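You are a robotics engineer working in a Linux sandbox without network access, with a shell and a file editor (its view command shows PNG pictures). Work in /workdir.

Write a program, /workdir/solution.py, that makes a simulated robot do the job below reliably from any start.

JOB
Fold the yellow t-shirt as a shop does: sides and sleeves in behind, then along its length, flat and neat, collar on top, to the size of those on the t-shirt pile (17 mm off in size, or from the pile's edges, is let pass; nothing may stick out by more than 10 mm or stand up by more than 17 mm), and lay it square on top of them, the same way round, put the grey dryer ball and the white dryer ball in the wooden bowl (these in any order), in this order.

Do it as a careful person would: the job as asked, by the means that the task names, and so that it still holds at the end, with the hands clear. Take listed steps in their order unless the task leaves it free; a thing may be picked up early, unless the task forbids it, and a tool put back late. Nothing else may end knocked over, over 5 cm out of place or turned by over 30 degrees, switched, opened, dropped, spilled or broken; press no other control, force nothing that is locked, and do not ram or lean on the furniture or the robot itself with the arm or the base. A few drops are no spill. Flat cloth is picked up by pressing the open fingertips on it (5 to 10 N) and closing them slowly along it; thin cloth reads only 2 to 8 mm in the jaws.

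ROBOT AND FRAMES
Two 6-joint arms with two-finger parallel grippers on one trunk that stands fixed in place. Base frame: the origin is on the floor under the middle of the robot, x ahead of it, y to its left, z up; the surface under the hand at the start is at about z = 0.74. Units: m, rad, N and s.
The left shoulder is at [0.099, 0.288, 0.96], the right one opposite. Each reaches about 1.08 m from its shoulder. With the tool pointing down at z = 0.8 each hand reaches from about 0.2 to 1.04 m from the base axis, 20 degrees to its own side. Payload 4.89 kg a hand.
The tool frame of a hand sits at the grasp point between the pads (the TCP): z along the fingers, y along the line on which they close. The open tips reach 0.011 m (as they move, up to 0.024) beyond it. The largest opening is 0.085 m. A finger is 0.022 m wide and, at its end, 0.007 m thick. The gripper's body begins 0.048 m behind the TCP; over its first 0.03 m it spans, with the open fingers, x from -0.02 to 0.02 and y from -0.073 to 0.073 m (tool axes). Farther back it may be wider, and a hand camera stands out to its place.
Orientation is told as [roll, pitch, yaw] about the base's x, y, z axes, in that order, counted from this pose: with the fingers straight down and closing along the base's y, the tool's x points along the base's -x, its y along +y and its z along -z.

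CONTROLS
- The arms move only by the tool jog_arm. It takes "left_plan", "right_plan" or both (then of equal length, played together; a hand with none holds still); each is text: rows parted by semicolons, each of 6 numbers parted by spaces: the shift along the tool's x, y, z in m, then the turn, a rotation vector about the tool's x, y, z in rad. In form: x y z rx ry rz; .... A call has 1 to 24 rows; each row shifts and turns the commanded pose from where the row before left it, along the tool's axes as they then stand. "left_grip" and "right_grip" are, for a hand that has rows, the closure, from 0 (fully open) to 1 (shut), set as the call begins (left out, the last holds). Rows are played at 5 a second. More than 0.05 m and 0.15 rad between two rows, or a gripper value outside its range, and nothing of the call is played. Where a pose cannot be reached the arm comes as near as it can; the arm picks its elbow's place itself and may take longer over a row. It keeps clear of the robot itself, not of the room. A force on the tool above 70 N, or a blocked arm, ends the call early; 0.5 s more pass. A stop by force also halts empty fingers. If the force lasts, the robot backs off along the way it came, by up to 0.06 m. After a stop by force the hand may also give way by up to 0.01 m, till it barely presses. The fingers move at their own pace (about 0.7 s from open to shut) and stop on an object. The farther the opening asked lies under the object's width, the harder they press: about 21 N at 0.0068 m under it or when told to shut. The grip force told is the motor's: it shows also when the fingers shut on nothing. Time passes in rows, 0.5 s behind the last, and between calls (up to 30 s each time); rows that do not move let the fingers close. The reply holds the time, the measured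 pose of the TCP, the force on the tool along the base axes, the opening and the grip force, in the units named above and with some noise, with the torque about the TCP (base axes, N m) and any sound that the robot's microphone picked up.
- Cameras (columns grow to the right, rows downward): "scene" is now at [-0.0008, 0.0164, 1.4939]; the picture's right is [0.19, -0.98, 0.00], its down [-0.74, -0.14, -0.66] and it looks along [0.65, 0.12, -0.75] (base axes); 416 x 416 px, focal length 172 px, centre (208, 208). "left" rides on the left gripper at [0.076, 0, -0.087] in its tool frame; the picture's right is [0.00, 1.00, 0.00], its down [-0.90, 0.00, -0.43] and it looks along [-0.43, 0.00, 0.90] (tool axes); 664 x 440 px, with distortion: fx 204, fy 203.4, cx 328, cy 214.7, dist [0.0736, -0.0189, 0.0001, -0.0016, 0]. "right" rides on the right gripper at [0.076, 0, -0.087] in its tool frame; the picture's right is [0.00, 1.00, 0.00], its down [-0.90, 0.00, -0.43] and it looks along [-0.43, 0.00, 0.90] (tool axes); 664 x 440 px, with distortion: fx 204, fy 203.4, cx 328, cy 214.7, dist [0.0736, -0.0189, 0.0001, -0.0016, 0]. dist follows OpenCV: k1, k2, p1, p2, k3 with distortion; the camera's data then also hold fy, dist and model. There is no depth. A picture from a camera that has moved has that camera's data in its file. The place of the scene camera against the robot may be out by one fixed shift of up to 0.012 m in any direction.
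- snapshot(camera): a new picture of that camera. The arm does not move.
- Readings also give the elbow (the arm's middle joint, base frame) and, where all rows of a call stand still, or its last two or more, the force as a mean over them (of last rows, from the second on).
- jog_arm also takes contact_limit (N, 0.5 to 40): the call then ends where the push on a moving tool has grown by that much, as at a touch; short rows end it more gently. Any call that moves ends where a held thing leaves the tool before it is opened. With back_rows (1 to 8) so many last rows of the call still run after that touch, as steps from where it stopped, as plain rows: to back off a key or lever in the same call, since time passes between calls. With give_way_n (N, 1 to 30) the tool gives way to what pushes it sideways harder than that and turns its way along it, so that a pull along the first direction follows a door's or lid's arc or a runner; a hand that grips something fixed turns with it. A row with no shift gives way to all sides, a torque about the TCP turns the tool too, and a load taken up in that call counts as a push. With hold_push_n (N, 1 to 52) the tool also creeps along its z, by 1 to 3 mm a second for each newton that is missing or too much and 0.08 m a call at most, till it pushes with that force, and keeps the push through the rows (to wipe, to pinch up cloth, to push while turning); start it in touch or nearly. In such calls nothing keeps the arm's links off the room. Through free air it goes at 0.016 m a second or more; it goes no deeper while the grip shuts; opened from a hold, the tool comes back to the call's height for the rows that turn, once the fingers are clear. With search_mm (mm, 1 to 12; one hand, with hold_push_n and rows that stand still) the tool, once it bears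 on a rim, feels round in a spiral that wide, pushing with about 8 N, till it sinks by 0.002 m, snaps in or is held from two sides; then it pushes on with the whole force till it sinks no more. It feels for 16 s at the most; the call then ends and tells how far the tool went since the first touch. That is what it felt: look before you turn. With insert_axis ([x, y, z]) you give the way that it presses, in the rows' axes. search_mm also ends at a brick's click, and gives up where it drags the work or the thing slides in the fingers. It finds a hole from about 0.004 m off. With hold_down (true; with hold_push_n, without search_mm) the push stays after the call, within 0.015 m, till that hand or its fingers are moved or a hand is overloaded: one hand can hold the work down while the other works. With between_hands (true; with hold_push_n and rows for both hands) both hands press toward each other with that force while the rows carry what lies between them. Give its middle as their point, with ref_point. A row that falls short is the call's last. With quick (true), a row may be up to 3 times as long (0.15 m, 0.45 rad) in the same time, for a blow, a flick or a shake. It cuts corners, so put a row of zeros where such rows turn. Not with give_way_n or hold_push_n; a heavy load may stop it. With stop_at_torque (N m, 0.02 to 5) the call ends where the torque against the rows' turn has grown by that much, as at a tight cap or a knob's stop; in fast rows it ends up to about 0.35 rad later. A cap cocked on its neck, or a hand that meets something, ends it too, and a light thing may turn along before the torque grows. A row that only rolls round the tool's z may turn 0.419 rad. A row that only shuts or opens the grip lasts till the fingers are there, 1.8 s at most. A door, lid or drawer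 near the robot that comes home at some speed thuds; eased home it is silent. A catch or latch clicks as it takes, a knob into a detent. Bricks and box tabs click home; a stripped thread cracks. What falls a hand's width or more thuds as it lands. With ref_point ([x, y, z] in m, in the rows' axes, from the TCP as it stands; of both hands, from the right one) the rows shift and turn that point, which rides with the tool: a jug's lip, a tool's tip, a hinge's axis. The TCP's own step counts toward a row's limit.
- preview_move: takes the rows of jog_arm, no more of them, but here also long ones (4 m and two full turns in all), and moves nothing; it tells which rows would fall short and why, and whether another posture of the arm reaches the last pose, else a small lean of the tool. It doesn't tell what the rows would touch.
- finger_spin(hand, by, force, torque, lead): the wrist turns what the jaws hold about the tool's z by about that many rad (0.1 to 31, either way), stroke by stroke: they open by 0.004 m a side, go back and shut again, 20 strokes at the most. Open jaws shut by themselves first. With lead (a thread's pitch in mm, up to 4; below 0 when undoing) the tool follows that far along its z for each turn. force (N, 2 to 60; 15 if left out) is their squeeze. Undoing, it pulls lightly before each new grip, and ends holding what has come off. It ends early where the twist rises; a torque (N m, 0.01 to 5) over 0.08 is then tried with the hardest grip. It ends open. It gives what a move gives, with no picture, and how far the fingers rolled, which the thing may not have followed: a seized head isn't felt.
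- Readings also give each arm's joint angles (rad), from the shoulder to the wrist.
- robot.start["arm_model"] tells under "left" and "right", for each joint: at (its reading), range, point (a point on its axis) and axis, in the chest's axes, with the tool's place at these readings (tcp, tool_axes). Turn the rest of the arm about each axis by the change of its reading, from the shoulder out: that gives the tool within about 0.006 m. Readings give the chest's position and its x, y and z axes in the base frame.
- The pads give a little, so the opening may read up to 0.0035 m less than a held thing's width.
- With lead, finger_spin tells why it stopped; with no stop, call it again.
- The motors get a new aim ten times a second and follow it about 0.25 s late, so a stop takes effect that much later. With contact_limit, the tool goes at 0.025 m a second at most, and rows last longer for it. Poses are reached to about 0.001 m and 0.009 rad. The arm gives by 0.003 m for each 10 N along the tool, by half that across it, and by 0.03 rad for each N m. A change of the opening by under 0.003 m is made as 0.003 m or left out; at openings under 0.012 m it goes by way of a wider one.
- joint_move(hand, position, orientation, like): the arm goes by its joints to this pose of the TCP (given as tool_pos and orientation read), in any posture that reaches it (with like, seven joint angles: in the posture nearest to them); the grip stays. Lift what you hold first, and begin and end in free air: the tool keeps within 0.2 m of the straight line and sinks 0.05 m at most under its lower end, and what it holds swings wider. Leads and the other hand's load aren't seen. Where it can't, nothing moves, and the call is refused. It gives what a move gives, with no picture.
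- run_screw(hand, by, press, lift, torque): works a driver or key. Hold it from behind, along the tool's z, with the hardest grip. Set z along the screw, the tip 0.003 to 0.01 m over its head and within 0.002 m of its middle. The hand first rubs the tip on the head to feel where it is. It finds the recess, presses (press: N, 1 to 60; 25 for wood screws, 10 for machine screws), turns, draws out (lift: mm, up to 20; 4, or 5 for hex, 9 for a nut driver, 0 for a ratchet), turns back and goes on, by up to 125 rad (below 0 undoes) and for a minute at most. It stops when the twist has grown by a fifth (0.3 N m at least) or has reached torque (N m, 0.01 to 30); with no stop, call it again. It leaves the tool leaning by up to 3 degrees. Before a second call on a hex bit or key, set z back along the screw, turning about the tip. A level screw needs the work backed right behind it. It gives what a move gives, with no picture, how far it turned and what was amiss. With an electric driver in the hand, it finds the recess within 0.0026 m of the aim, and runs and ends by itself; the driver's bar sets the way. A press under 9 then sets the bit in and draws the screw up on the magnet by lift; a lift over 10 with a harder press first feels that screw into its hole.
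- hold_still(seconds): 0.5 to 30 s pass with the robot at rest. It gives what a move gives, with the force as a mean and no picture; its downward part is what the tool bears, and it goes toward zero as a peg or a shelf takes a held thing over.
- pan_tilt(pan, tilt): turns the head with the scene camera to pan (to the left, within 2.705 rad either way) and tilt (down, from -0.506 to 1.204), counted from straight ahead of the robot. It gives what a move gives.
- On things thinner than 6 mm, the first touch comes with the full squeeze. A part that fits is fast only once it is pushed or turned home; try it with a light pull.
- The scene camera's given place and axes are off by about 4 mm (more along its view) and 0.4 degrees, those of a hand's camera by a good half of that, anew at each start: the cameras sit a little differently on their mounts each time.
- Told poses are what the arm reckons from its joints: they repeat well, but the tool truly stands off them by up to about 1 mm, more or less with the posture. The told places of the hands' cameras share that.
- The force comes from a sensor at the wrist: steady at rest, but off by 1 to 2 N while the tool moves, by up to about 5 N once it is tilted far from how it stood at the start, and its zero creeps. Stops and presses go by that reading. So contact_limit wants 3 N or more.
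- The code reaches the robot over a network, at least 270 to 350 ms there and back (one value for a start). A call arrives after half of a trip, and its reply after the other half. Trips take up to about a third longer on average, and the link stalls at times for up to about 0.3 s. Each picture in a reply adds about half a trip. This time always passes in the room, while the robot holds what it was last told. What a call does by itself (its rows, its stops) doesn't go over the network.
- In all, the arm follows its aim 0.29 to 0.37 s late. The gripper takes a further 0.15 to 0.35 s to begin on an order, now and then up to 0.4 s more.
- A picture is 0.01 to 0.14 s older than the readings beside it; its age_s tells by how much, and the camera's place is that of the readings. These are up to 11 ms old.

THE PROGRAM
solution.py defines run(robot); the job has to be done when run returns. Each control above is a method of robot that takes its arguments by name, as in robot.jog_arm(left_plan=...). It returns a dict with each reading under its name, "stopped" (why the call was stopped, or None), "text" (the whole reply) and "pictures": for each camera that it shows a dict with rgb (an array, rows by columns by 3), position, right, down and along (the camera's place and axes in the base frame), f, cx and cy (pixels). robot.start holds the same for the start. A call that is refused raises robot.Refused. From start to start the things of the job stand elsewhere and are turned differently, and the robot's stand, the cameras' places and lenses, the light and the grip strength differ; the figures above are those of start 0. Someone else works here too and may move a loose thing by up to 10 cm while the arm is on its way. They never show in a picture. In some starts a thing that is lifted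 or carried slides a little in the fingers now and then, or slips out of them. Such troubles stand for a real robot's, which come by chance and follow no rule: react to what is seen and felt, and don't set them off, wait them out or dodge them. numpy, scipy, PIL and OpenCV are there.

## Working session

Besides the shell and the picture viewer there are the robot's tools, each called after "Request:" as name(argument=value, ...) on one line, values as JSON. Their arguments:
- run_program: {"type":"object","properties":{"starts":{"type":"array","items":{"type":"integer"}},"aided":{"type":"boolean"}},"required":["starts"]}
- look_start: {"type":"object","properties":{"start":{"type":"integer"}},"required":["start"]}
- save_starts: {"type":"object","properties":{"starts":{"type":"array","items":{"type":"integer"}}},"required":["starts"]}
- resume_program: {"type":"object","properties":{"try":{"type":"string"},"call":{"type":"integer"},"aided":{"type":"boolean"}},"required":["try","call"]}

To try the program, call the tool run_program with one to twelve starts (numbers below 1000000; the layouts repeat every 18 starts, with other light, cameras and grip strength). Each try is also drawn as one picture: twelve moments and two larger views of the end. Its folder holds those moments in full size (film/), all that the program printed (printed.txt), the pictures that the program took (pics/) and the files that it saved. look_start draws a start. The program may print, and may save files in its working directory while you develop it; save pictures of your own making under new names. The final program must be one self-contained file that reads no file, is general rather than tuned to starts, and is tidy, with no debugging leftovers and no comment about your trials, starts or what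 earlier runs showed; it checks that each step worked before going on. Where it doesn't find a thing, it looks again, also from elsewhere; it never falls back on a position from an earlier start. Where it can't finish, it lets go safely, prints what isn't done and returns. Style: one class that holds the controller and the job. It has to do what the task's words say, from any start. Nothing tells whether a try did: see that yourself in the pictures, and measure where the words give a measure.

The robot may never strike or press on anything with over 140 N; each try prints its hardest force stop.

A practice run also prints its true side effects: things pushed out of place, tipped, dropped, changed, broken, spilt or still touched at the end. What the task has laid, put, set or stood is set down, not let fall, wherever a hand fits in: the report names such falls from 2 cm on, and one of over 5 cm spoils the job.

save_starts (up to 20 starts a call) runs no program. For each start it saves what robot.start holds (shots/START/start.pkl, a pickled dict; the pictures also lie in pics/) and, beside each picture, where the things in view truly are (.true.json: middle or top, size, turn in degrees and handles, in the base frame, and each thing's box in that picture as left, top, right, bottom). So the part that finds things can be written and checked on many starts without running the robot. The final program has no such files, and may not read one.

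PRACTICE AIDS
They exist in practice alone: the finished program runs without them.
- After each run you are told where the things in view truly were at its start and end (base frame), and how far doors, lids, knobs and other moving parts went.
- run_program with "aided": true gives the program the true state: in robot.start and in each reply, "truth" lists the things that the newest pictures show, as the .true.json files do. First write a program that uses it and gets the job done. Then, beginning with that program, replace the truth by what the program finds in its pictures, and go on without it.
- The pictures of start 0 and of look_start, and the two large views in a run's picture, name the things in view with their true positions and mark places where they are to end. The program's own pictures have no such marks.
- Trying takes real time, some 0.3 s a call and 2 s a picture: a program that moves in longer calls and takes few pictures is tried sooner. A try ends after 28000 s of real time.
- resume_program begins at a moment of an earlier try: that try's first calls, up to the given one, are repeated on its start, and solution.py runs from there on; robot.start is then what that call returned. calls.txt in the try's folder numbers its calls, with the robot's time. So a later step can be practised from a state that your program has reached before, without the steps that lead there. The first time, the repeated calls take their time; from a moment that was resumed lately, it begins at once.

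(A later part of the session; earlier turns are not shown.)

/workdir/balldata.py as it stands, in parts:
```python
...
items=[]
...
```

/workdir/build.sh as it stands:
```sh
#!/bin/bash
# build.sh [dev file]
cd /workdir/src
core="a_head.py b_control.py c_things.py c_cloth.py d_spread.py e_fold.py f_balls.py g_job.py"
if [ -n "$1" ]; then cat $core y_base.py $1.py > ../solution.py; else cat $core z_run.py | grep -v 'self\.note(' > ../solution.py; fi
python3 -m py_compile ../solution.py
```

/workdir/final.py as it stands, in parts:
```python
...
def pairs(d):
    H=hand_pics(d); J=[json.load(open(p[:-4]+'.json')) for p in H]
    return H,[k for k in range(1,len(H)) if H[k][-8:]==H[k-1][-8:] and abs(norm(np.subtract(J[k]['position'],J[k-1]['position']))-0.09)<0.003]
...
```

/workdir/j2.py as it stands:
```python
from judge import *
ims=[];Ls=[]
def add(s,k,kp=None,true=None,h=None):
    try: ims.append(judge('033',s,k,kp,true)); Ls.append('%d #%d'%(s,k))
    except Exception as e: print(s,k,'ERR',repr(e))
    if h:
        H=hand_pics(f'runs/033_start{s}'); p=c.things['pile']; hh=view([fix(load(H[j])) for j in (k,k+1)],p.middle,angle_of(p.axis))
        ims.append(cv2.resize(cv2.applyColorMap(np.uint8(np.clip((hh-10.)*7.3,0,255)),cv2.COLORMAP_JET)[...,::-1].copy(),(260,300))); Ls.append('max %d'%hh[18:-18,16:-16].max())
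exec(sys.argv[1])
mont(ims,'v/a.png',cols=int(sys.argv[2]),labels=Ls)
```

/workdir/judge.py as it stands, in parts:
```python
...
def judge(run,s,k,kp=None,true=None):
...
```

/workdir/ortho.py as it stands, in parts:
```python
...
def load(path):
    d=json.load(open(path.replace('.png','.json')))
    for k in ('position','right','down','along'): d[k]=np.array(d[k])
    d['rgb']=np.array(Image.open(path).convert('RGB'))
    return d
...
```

Request:
run_program(starts=[1036,1037,1038,1039,1040,1041,1042,1043,1044,1045])

```text
start 1036: the program ran to its end; ended at 344 s after 155 calls; force stops 0; side effects: none; picture: runs/034_start1036/film.png
truly, at the start (base frame, m): yellow t-shirt middle [0.592, 0.344, 0.766], its own corners (two of the hem, then the upper outer ends) [[0.61, 0.337, 0.741], [0.576, 0.395, 0.741], [0.554, 0.431, 0.745], [0.659, 0.271, 0.741]], the middle of its top edge [0.592, 0.459, 0.741], 24% lying open; grey dryer ball middle [0.855, -0.326, 0.765], turned -70.0 degrees; bowl top [0.784, 0.364, 0.746], turned -64.0 degrees; white dryer ball middle [0.767, -0.392, 0.765], turned -119.0 degrees; wooden bowl middle [0.784, 0.364, 0.763], turned -64.0 degrees
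truly, at the end (base frame, m): yellow t-shirt middle [0.556, -0.46, 0.794], its own corners (two of the hem, then the upper outer ends) [[0.654, -0.43, 0.791], [0.642, -0.47, 0.794], [0.596, -0.441, 0.79], [0.566, -0.492, 0.794]], the middle of its top edge [0.665, -0.462, 0.783], 28% lying open; grey dryer ball middle [0.76, 0.369, 0.771], turned -87.0 degrees; bowl top [0.784, 0.364, 0.746], turned -64.0 degrees; white dryer ball middle [0.81, 0.359, 0.771], turned -111.0 degrees; folded blue t-shirt middle [0.563, -0.463, 0.771], turned -92.0 degrees; folded green t-shirt middle [0.561, -0.474, 0.75], turned -95.0 degrees

start 1037: the program ran to its end; ended at 715 s after 297 calls; force stops 0; side effects: none; picture: runs/034_start1037/film.png
truly, at the start (base frame, m): yellow t-shirt middle [0.578, 0.351, 0.766], its own corners (two of the hem, then the upper outer ends) [[0.597, 0.348, 0.741], [0.553, 0.398, 0.741], [0.524, 0.43, 0.745], [0.657, 0.292, 0.741]], the middle of its top edge [0.556, 0.464, 0.741], 24% lying open; grey dryer ball middle [0.875, -0.294, 0.765], turned -76.0 degrees; bowl top [0.744, 0.371, 0.746], turned -99.0 degrees; white dryer ball middle [0.771, -0.487, 0.765], turned -63.0 degrees; wooden bowl middle [0.744, 0.371, 0.763], turned -99.0 degrees; folded blue t-shirt middle [0.576, -0.378, 0.771], turned -90.0 degrees; folded green t-shirt middle [0.574, -0.387, 0.75], turned -93.0 degrees
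truly, at the end (base frame, m): yellow t-shirt middle [0.571, -0.375, 0.793], its own corners (two of the hem, then the upper outer ends) [[0.664, -0.349, 0.796], [0.67, -0.387, 0.792], [0.589, -0.33, 0.79], [0.591, -0.406, 0.802]], the middle of its top edge [0.668, -0.388, 0.795], 26% lying open; grey dryer ball middle [0.772, 0.369, 0.771], turned -76.0 degrees; bowl top [0.744, 0.371, 0.746], turned -99.0 degrees; white dryer ball middle [0.721, 0.374, 0.771], turned -75.0 degrees; folded blue t-shirt middle [0.576, -0.378, 0.771], turned -90.0 degrees; folded green t-shirt middle [0.574, -0.387, 0.75], turned -93.0 degrees; wooden bowl middle [0.744, 0.371, 0.763], turned -99.0 degrees
A go at folding the t-shirt onto the pile ended early: the shirt is not true to the pile.

start 1038: the program ran to its end; ended at 387 s after 193 calls; force stops 0; side effects: none; picture: runs/034_start1038/film.png
truly, at the start (base frame, m): yellow t-shirt middle [0.477, 0.449, 0.766], its own corners (two of the hem, then the upper outer ends) [[0.496, 0.446, 0.741], [0.452, 0.497, 0.741], [0.424, 0.528, 0.745], [0.555, 0.389, 0.741]], the middle of its top edge [0.456, 0.562, 0.741], 24% lying open; grey dryer ball middle [0.694, -0.265, 0.765], turned -92.0 degrees; bowl top [0.694, 0.431, 0.746], turned -115.0 degrees; white dryer ball middle [0.758, -0.379, 0.765], turned -70.0 degrees; wooden bowl middle [0.694, 0.431, 0.763], turned -115.0 degrees; folded blue t-shirt middle [0.456, -0.371, 0.771], turned -90.0 degrees; folded green t-shirt middle [0.455, -0.38, 0.75], turned -93.0 degrees
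truly, at the end (base frame, m): yellow t-shirt middle [0.447, -0.372, 0.793], its own corners (two of the hem, then the upper outer ends) [[0.542, -0.348, 0.791], [0.53, -0.381, 0.797], [0.476, -0.343, 0.789], [0.465, -0.397, 0.797]], the middle of its top edge [0.544, -0.365, 0.783], 26% lying open; grey dryer ball middle [0.719, 0.433, 0.771], turned -118.0 degrees; bowl top [0.694, 0.431, 0.746], turned -115.0 degrees; white dryer ball middle [0.666, 0.43, 0.771], turned -70.0 degrees; folded blue t-shirt middle [0.456, -0.371, 0.771], turned -90.0 degrees; folded green t-shirt middle [0.455, -0.38, 0.75], turned -93.0 degrees; wooden bowl middle [0.694, 0.431, 0.763], turned -115.0 degrees

start 1039: the program ran to its end; ended at 372 s after 171 calls; force stops 0; side effects: none; picture: runs/034_start1039/film.png
truly, at the start (base frame, m): yellow t-shirt middle [0.61, -0.05, 0.766], its own corners (two of the hem, then the upper outer ends) [[0.626, -0.058, 0.741], [0.599, 0.002, 0.741], [0.58, 0.041, 0.745], [0.668, -0.13, 0.741]], the middle of its top edge [0.621, 0.065, 0.741], 24% lying open; grey dryer ball middle [0.812, -0.723, 0.765], turned -58.0 degrees; bowl top [0.851, 0.019, 0.746], turned -88.0 degrees; white dryer ball middle [0.808, -0.824, 0.765], turned -102.0 degrees; wooden bowl middle [0.851, 0.019, 0.763], turned -88.0 degrees; folded blue t-shirt middle [0.605, -0.811, 0.771], turned -88.0 degrees
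truly, at the end (base frame, m): yellow t-shirt middle [0.606, -0.817, 0.794], its own corners (two of the hem, then the upper outer ends) [[0.698, -0.782, 0.799], [0.7, -0.823, 0.793], [0.61, -0.762, 0.791], [0.606, -0.846, 0.796]], the middle of its top edge [0.708, -0.825, 0.784], 26% lying open; grey dryer ball middle [0.828, 0.01, 0.771], turned -62.0 degrees; bowl top [0.847, 0.022, 0.746], turned -80.0 degrees; white dryer ball middle [0.873, 0.035, 0.771], turned -103.0 degrees
A go at putting the balls in the bowl ended early: a ball is not in the bowl.

start 1040: the program ran to its end; ended at 350 s after 165 calls; force stops 0; side effects: none; picture: runs/034_start1040/film.png
truly, at the start (base frame, m): yellow t-shirt middle [0.616, 0.309, 0.766], its own corners (two of the hem, then the upper outer ends) [[0.632, 0.299, 0.741], [0.61, 0.362, 0.741], [0.595, 0.401, 0.745], [0.667, 0.224, 0.741]], the middle of its top edge [0.638, 0.422, 0.741], 23% lying open; grey dryer ball middle [0.788, -0.236, 0.765], turned -67.0 degrees; bowl top [0.839, 0.501, 0.746], turned -117.0 degrees; white dryer ball middle [0.906, -0.439, 0.765], turned -108.0 degrees; folded blue t-shirt middle [0.623, -0.435, 0.771], turned -94.0 degrees; folded green t-shirt middle [0.621, -0.447, 0.75], turned -96.0 degrees
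truly, at the end (base frame, m): yellow t-shirt middle [0.62, -0.434, 0.793], its own corners (two of the hem, then the upper outer ends) [[0.712, -0.412, 0.79], [0.7, -0.476, 0.793], [0.642, -0.442, 0.792], [0.641, -0.476, 0.798]], the middle of its top edge [0.712, -0.44, 0.783], 28% lying open; grey dryer ball middle [0.809, 0.501, 0.771], turned -67.0 degrees; bowl top [0.839, 0.501, 0.746], turned -118.0 degrees; white dryer ball middle [0.862, 0.505, 0.771], turned -102.0 degrees; folded blue t-shirt middle [0.623, -0.435, 0.771], turned -94.0 degrees; folded green t-shirt middle [0.621, -0.447, 0.75], turned -96.0 degrees

start 1041: the program ran to its end; ended at 337 s after 156 calls; force stops 0; side effects: none; picture: runs/034_start1041/film.png
truly, at the start (base frame, m): yellow t-shirt middle [0.473, 0.453, 0.766], its own corners (two of the hem, then the upper outer ends) [[0.492, 0.453, 0.741], [0.441, 0.496, 0.741], [0.409, 0.523, 0.745], [0.56, 0.405, 0.741]], the middle of its top edge [0.435, 0.562, 0.741], 24% lying open; grey dryer ball middle [0.725, -0.271, 0.765], turned -83.0 degrees; bowl top [0.678, 0.358, 0.746], turned -57.0 degrees; white dryer ball middle [0.676, -0.406, 0.765], turned -60.0 degrees; wooden bowl middle [0.678, 0.358, 0.763], turned -57.0 degrees; folded blue t-shirt middle [0.457, -0.317, 0.771], turned -89.0 degrees; folded green t-shirt middle [0.456, -0.325, 0.75], turned -92.0 degrees
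truly, at the end (base frame, m): yellow t-shirt middle [0.444, -0.319, 0.793], its own corners (two of the hem, then the upper outer ends) [[0.532, -0.296, 0.791], [0.52, -0.331, 0.795], [0.488, -0.31, 0.787], [0.459, -0.347, 0.795]], the middle of its top edge [0.556, -0.309, 0.783], 29% lying open; grey dryer ball middle [0.65, 0.36, 0.771], turned -83.0 degrees; bowl top [0.678, 0.358, 0.746], turned -57.0 degrees; white dryer ball middle [0.701, 0.357, 0.771], turned -74.0 degrees; folded blue t-shirt middle [0.457, -0.317, 0.771], turned -89.0 degrees; folded green t-shirt middle [0.456, -0.325, 0.75], turned -92.0 degrees; wooden bowl middle [0.678, 0.358, 0.763], turned -57.0 degrees

start 1042: the program ran to its end; ended at 343 s after 156 calls; force stops 0; side effects: none; picture: runs/034_start1042/film.png
truly, at the start (base frame, m): yellow t-shirt middle [0.545, 0.489, 0.766], its own corners (two of the hem, then the upper outer ends) [[0.563, 0.482, 0.741], [0.529, 0.54, 0.741], [0.508, 0.576, 0.745], [0.61, 0.415, 0.741]], the middle of its top edge [0.546, 0.604, 0.741], 24% lying open; grey dryer ball middle [0.84, -0.097, 0.765], turned -98.0 degrees; bowl top [0.742, 0.363, 0.746], turned -67.0 degrees; white dryer ball middle [0.728, -0.308, 0.765], turned -83.0 degrees; folded blue t-shirt middle [0.516, -0.314, 0.771], turned -90.0 degrees; wooden bowl middle [0.742, 0.363, 0.763], turned -67.0 degrees; folded green t-shirt middle [0.515, -0.323, 0.75], turned -93.0 degrees
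truly, at the end (base frame, m): yellow t-shirt middle [0.502, -0.311, 0.793], its own corners (two of the hem, then the upper outer ends) [[0.598, -0.286, 0.789], [0.59, -0.358, 0.795], [0.524, -0.267, 0.792], [0.51, -0.344, 0.791]], the middle of its top edge [0.61, -0.302, 0.783], 28% lying open; grey dryer ball middle [0.713, 0.366, 0.771], turned -102.0 degrees; bowl top [0.742, 0.363, 0.746], turned -67.0 degrees; white dryer ball middle [0.766, 0.363, 0.771], turned -87.0 degrees; folded blue t-shirt middle [0.517, -0.314, 0.771], turned -90.0 degrees; folded green t-shirt middle [0.515, -0.323, 0.75], turned -93.0 degrees; wooden bowl middle [0.742, 0.363, 0.763], turned -67.0 degrees

start 1043: the program ran to its end; ended at 384 s after 178 calls; force stops 0; side effects: none; picture: runs/034_start1043/film.png
truly, at the start (base frame, m): yellow t-shirt middle [0.735, 0.302, 0.766], its own corners (two of the hem, then the upper outer ends) [[0.752, 0.294, 0.741], [0.723, 0.354, 0.741], [0.703, 0.392, 0.745], [0.795, 0.224, 0.741]], the middle of its top edge [0.743, 0.417, 0.741], 24% lying open; grey dryer ball middle [0.923, -0.341, 0.765], turned -56.0 degrees; bowl top [0.96, 0.426, 0.746], turned -104.0 degrees; white dryer ball middle [0.916, -0.441, 0.765], turned -103.0 degrees; folded blue t-shirt middle [0.723, -0.332, 0.771], turned -93.0 degrees; folded green t-shirt middle [0.721, -0.344, 0.75], turned -96.0 degrees; wooden bowl middle [0.96, 0.426, 0.763], turned -104.0 degrees
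truly, at the end (base frame, m): yellow t-shirt middle [0.715, -0.335, 0.794], its own corners (two of the hem, then the upper outer ends) [[0.807, -0.319, 0.789], [0.822, -0.356, 0.794], [0.733, -0.384, 0.79], [0.735, -0.347, 0.799]], the middle of its top edge [0.822, -0.355, 0.798], 25% lying open; grey dryer ball middle [0.938, 0.429, 0.771], turned -69.0 degrees; bowl top [0.96, 0.426, 0.746], turned -104.0 degrees; white dryer ball middle [0.989, 0.423, 0.771], turned -104.0 degrees; folded blue t-shirt middle [0.723, -0.332, 0.771], turned -93.0 degrees; folded green t-shirt middle [0.721, -0.344, 0.75], turned -96.0 degrees
Handling the shirt was broken off: a pose was out of reach
Handling the shirt was broken off: the fingers caught too little cloth

start 1044: the program ran to its end; ended at 352 s after 155 calls; force stops 0; side effects: none; picture: runs/034_start1044/film.png
truly, at the start (base frame, m): yellow t-shirt middle [0.494, 0.42, 0.766], its own corners (two of the hem, then the upper outer ends) [[0.512, 0.415, 0.741], [0.472, 0.469, 0.741], [0.446, 0.502, 0.745], [0.568, 0.355, 0.741]], the middle of its top edge [0.48, 0.534, 0.741], 24% lying open; grey dryer ball middle [0.778, -0.198, 0.765], turned -91.0 degrees; bowl top [0.662, 0.4, 0.746], turned -110.0 degrees; white dryer ball middle [0.672, -0.346, 0.765], turned -103.0 degrees; folded blue t-shirt middle [0.473, -0.317, 0.771], turned -90.0 degrees; wooden bowl middle [0.662, 0.4, 0.763], turned -110.0 degrees; folded green t-shirt middle [0.472, -0.326, 0.75], turned -93.0 degrees
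truly, at the end (base frame, m): yellow t-shirt middle [0.466, -0.316, 0.794], its own corners (two of the hem, then the upper outer ends) [[0.551, -0.29, 0.788], [0.555, -0.342, 0.791], [0.49, -0.316, 0.787], [0.488, -0.358, 0.8]], the middle of its top edge [0.58, -0.318, 0.785], 26% lying open; grey dryer ball middle [0.639, 0.402, 0.771], turned -106.0 degrees; bowl top [0.662, 0.4, 0.746], turned -110.0 degrees; white dryer ball middle [0.69, 0.4, 0.771], turned -106.0 degrees; folded blue t-shirt middle [0.473, -0.317, 0.771], turned -90.0 degrees; folded green t-shirt middle [0.472, -0.326, 0.75], turned -93.0 degrees; wooden bowl middle [0.662, 0.4, 0.763], turned -110.0 degrees

start 1045: the program ran to its end; ended at 321 s after 145 calls; force stops 0; side effects: none; picture: runs/034_start1045/film.png
truly, at the start (base frame, m): yellow t-shirt middle [0.354, 0.384, 0.766], its own corners (two of the hem, then the upper outer ends) [[0.369, 0.373, 0.741], [0.354, 0.438, 0.741], [0.345, 0.479, 0.745], [0.394, 0.294, 0.741]], the middle of its top edge [0.389, 0.494, 0.741], 23% lying open; grey dryer ball middle [0.479, -0.232, 0.765], turned -78.0 degrees; bowl top [0.628, 0.461, 0.746], turned -64.0 degrees; white dryer ball middle [0.608, -0.27, 0.765], turned -88.0 degrees; wooden bowl middle [0.628, 0.461, 0.763], turned -64.0 degrees; laundry whitener box middle [0.84, 0.65, 0.825], turned -84.0 degrees
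truly, at the end (base frame, m): yellow t-shirt middle [0.352, -0.386, 0.794], its own corners (two of the hem, then the upper outer ends) [[0.432, -0.354, 0.791], [0.456, -0.409, 0.791], [0.385, -0.43, 0.791], [0.356, -0.311, 0.792]], the middle of its top edge [0.465, -0.381, 0.783], 27% lying open; grey dryer ball middle [0.59, 0.463, 0.773], turned 2.0 degrees; bowl top [0.626, 0.461, 0.746], turned -64.0 degrees; white dryer ball middle [0.64, 0.462, 0.771], turned -53.0 degrees; folded blue t-shirt middle [0.367, -0.388, 0.771], turned -84.0 degrees; folded green t-shirt middle [0.369, -0.393, 0.75], turned -86.0 degrees; wooden bowl middle [0.626, 0.461, 0.763], turned -64.0 degrees
```

```bash
cd /workdir; export OMP_NUM_THREADS=1 OPENBLAS_NUM_THREADS=1; ./build.sh y_exp; python3 - <<'E'
from judge import *
T={1036:(0.563,-0.463,-92),1037:(0.576,-0.378,-90),1038:(0.456,-0.371,-90),1040:(0.623,-0.435,-94),1041:(0.457,-0.317,-89),1042:(0.517,-0.314,-90),1043:(0.723,-0.332,-93),1044:(0.473,-0.317,-90),1045:(0.367,-0.388,-84)}
for s,t in T.items():
    H,K=pairs(f'runs/034_start{s}'); judge('034',s,K[-1]-1,None,t)
H,K=pairs('runs/034_start1039'); print(K,[(k,H[k].split('/')[-1][:5],*np.round(json.load(open(H[k][:-4]+'.json'))['position'],2).tolist()) for k in range(14,len(H))])
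E
python3 final.py 034 "{1036:(0.563,-0.463,-92),1037:(0.576,-0.378,-90),1038:(0.456,-0.371,-90),1040:(0.623,-0.435,-94),1041:(0.457,-0.317,-89),1042:(0.517,-0.314,-90),1043:(0.723,-0.332,-93),1044:(0.473,-0.317,-90),1045:(0.367,-0.388,-84)}" 6; ./build.sh; cmp solution.py old/v034/solution.py
```

```text
1036 17 pile [ 0.563 -0.463] -2.0 far,left,near,right [ 3.  1. -3.  1.] size [0. 2.] own [-2. -2.] turn 0.8 stray 2 misfit -7
1037 37 pile [ 0.576 -0.378] 0.0 far,left,near,right [-1.  1. -8. -3.] size [-9. -2.] own [-10.  -7.] turn -0.4 stray 2 misfit -6
1038 25 pile [ 0.456 -0.371] 0.0 far,left,near,right [-4. -2. -3.  1.] size [-7. -1.] own [-9. -7.] turn 1.5 stray 2 misfit -7
1040 18 pile [ 0.623 -0.435] -4.0 far,left,near,right [ 2.  4. -7.  4.] size [-4.  9.] own [-5.  5.] turn -0.4 stray 2 misfit -1
1041 16 pile [ 0.457 -0.317] 1.0 far,left,near,right [-2.  2.  3.  8.] size [ 1. 10.] own [-1.  5.] turn 0.3 stray 2 misfit -3
1042 16 pile [ 0.517 -0.314] 0.0 far,left,near,right [-7.  7. -3. -0.] size [-10.   7.] own [-11.   4.] turn -0.5 stray 2 misfit -3
1043 22 pile [ 0.723 -0.332] -3.0 far,left,near,right [  3. -10.  -3.  -3.] size [ -0. -13.] own [ -2. -17.] turn 0.4 stray 4 misfit 3
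1044 16 pile [ 0.473 -0.317] 0.0 far,left,near,right [11.  3. -7. -4.] size [ 4. -1.] own [ 2. -6.] turn 0.6 stray 3 misfit -6
1045 17 pile [ 0.367 -0.388] 6.0 far,left,near,right [ 4.  3.  2. -6.] size [ 6. -2.] own [ 4. -7.] turn 0.4 stray 2 misfit -3
[7, 20] [(14, '097_l', 0.68, -0.03, 1.06), (15, '099_r', 0.6, -0.81, 1.1), (16, '101_r', 0.6, -0.81, 1.1), (17, '110_r', 0.6, -0.44, 1.1), (18, '120_r', 0.61, -0.44, 1.1), (19, '134_r', 0.6, -0.44, 1.1), (20, '136_r', 0.7, -0.44, 1.1), (21, '138_l', 0.84, 0.24, 0.98), (22, '147_l', 0.83, 0.03, 0.98), (23, '149_r', 0.59, -0.43, 1.1), (24, '157_r', 0.61, -0.81, 1.1), (25, '159_r', 0.61, -0.81, 1.1), (26, '166_r', 0.61, -0.81, 1.1), (27, '169_l', 0.83, 0.03, 0.98), (28, '171_l', 0.67, -0.07, 1.34), (29, '173_r', 0.63, -0.66, 1.36), (30, '175_r', 0.74, -0.86, 0.97), (31, '182_r', 0.81, 0.02, 1.02), (32, '190_r', 0.74, -0.76, 0.97), (33, '196_r', 0.84, 0.02, 1.02), (34, '204_l', 0.83, 0.03, 0.98), (35, '206_l', 0.83, 0.03, 0.98)]
```

View /workdir/v/a.png

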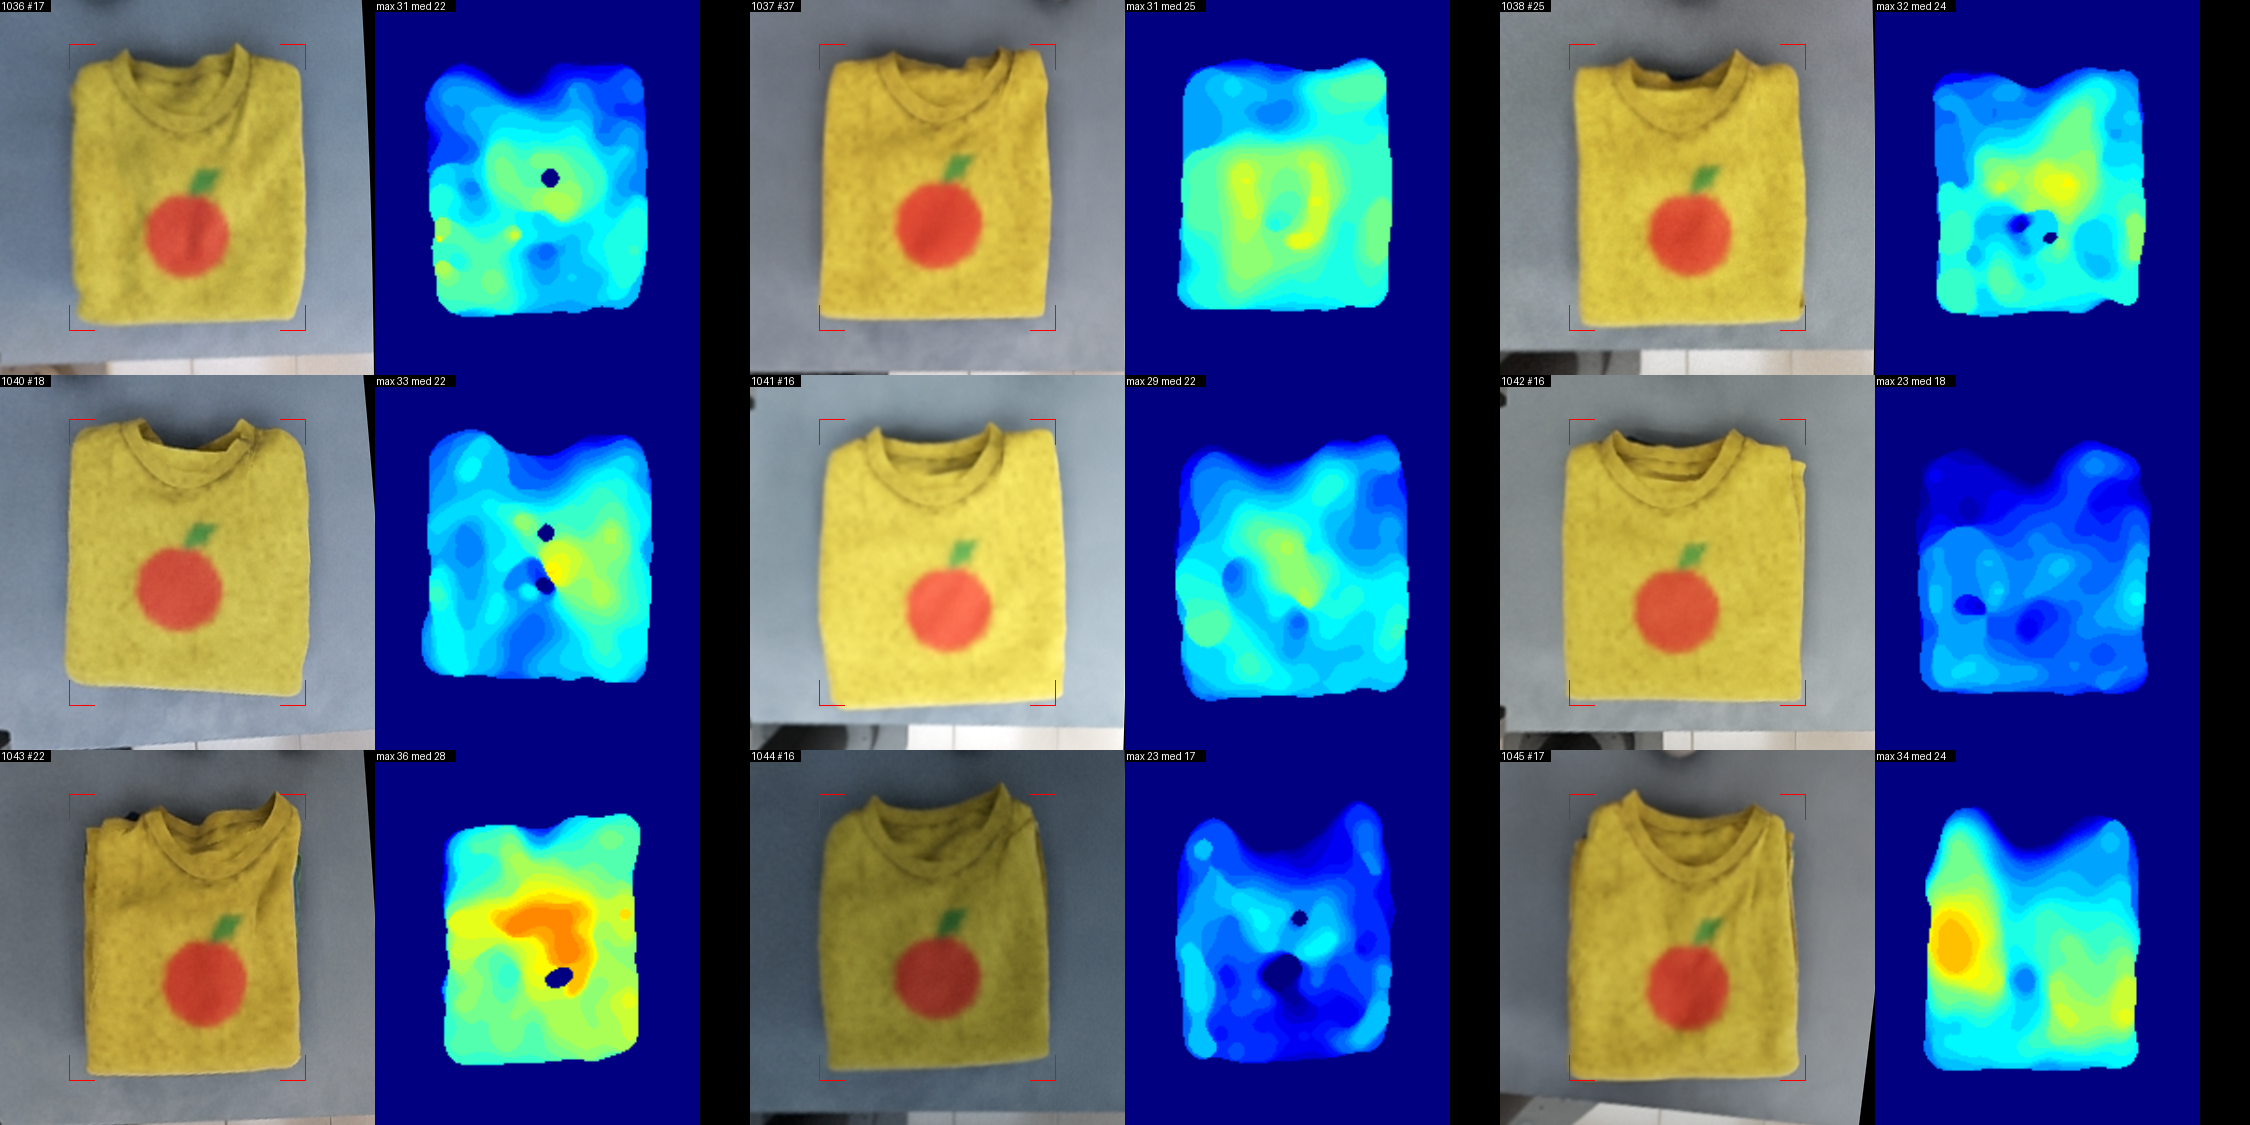

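```bash
cd /workdir; export OMP_NUM_THREADS=1 OPENBLAS_NUM_THREADS=1; ./build.sh y_exp; sed -i "s/'033'/'034'/; s/033_start/034_start/" j2.py; python3 j2.py "
add(1039,19,17,h=1)
T=(0.605,-0.811,-88)
for k in (24,25,26): add(1039,k,None,T)
from PIL import Image
def bowl(s,k,m):
    H=hand_pics(f'runs/034_start{s}'); ims.append(on_pile(H[k],np.array(m),0,0.15,0.001)); Ls.append('%d #%d'%(s,k))
add(1037,18,None,(0.576,-0.378,-90))
for k in (33,34,35): bowl(1039,k,(0.847,0.022))
for s,m in {1036:(0.784,0.364),1037:(0.744,0.371),1038:(0.694,0.431),1040:(0.839,0.501),1041:(0.678,0.358),1042:(0.742,0.363),1043:(0.96,0.426),1044:(0.662,0.4),1045:(0.626,0.461)}.items(): bowl(s,-1,m)
" 6; ./build.sh; cmp solution.py old/v034/solution.py; cmp solution.py runs/034_start1039/solution.py; tail -14 runs/034_start1039/calls.txt
```

```text
1039 19 pile [ 0.596 -0.434] 5.0 far,left,near,right [ 3. -7. -9.  5.] size [-7. -2.] own [-8. -8.] turn 1.8 stray 3 misfit 0
1039 24 pile [ 0.605 -0.811] 2.0 far,left,near,right [  6. -11. -10.  11.] size [-4. -1.] own [-5. -7.] turn 2.8 stray 3 misfit 1
1039 25 pile [ 0.605 -0.811] 2.0 far,left,near,right [  6. -11. -10.  11.] size [-4. -1.] own [-5. -7.] turn 2.7 stray 3 misfit 1
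1039 26 pile [ 0.605 -0.811] 2.0 far,left,near,right [  6. -11. -10.   9.] size [-5. -2.] own [-5. -8.] turn 2.1 stray 3 misfit 1
1037 18 pile [ 0.576 -0.378] 0.0 far,left,near,right [-4. 10.  6.  7.] size [ 2. 17.] own [ 1. 10.] turn 1.4 stray 3 misfit -4
158 349.0 s jog_arm
159 350.8 s jog_arm
160 353.3 s jog_arm
161 353.7 s snapshot
162 356.0 s jog_arm
163 357.4 s jog_arm
164 360.9 s jog_arm
165 363.0 s jog_arm
166 364.9 s jog_arm
167 367.4 s jog_arm
168 367.7 s snapshot
169 369.4 s jog_arm
170 369.7 s snapshot
171 372.3 s jog_arm
```

View /workdir/v/a.png

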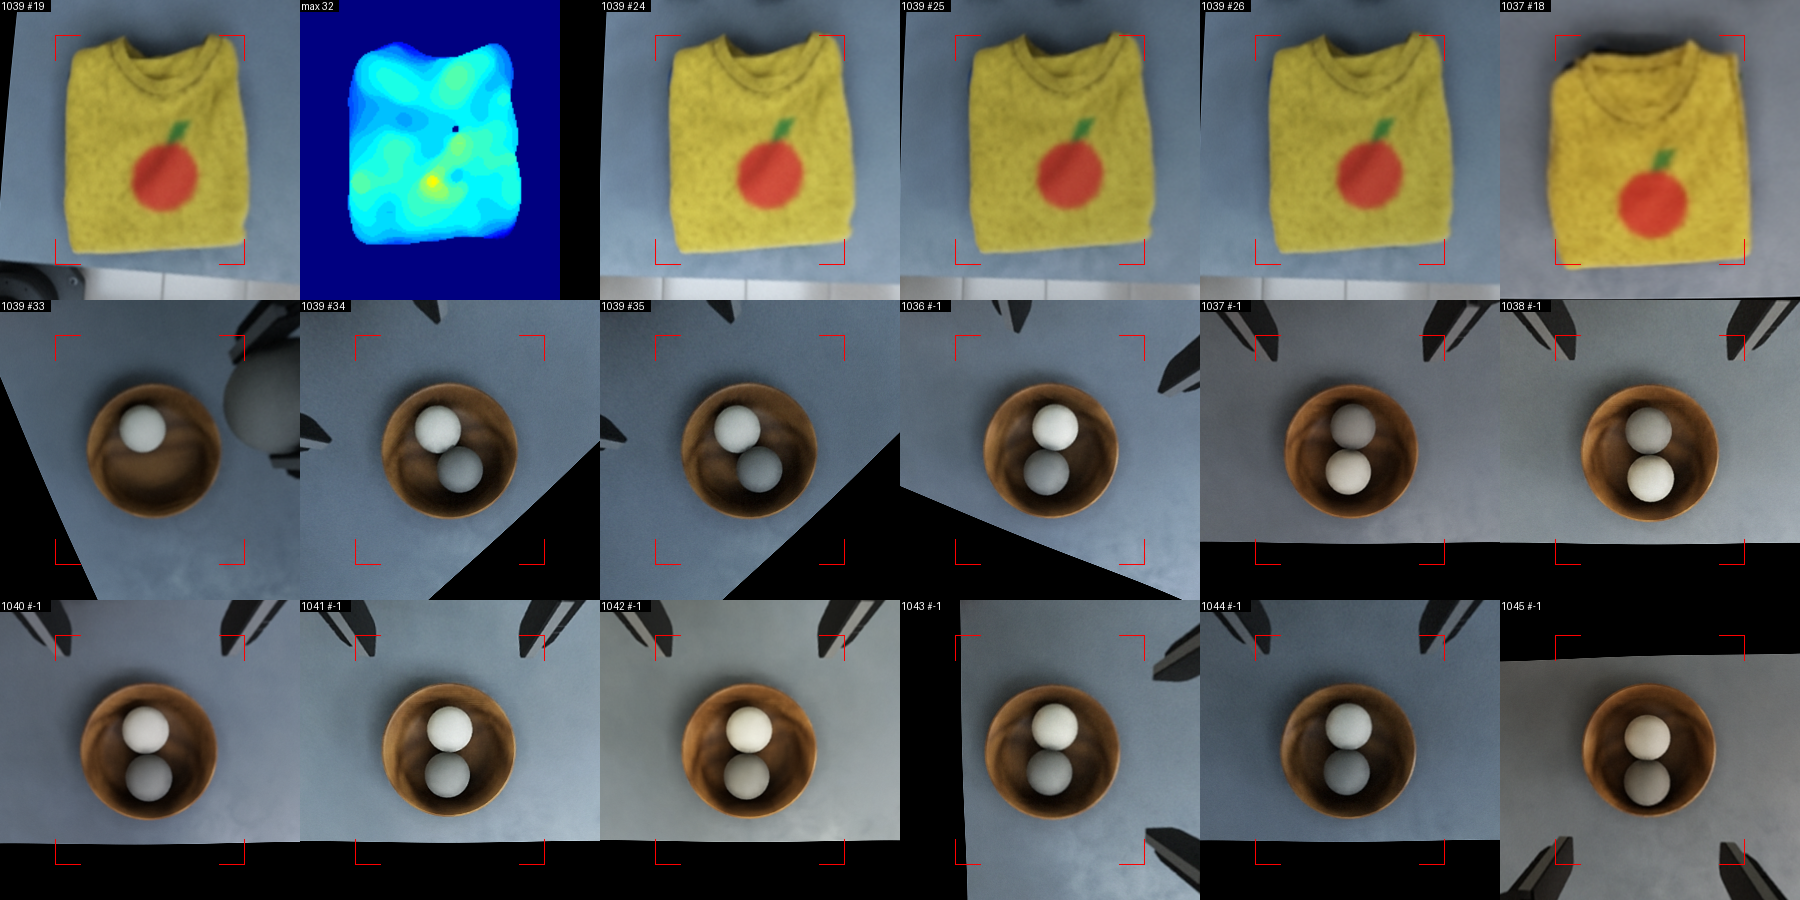

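View /workdir/runs/034_start1039/film.png

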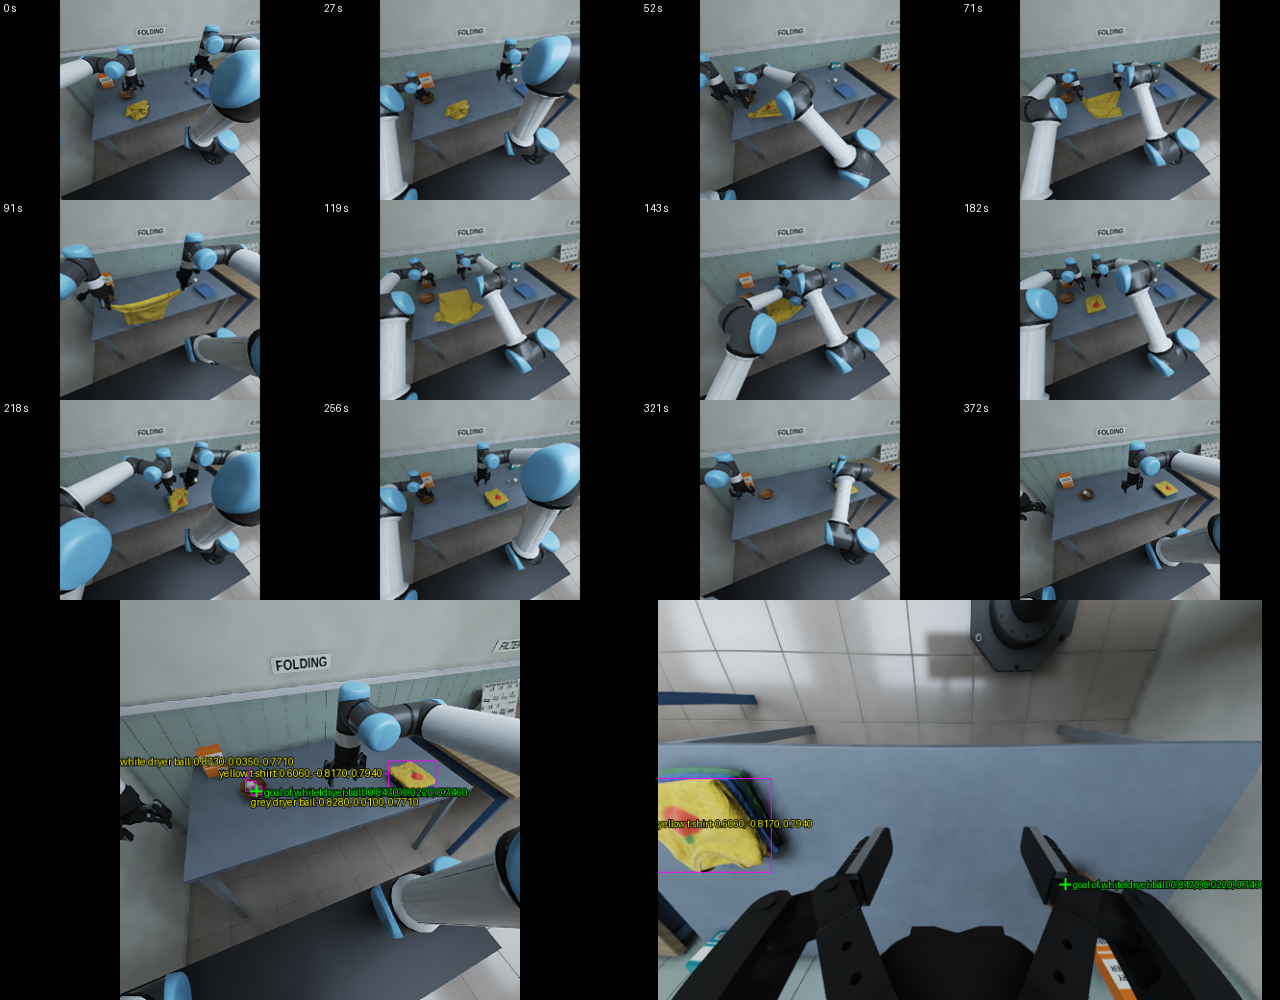

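```bash
cd /workdir; cmp solution.py runs/034_start1045/solution.py && echo same; grep -n -i 'note(\|truth\|open(\|debug\|trial\|TODO\|layout' solution.py; grep -n '^import\|^from\|^class\|^def run' solution.py
```

```text
same
2:import contextlib
3:import itertools
4:from collections import namedtuple
5:from types import SimpleNamespace
7:import cv2
8:import numpy as np
9:from scipy.spatial import cKDTree
10:from scipy.spatial.transform import Rotation
196:class Halted(Exception):
200:class ShirtJob:
1565:def run(robot):
```

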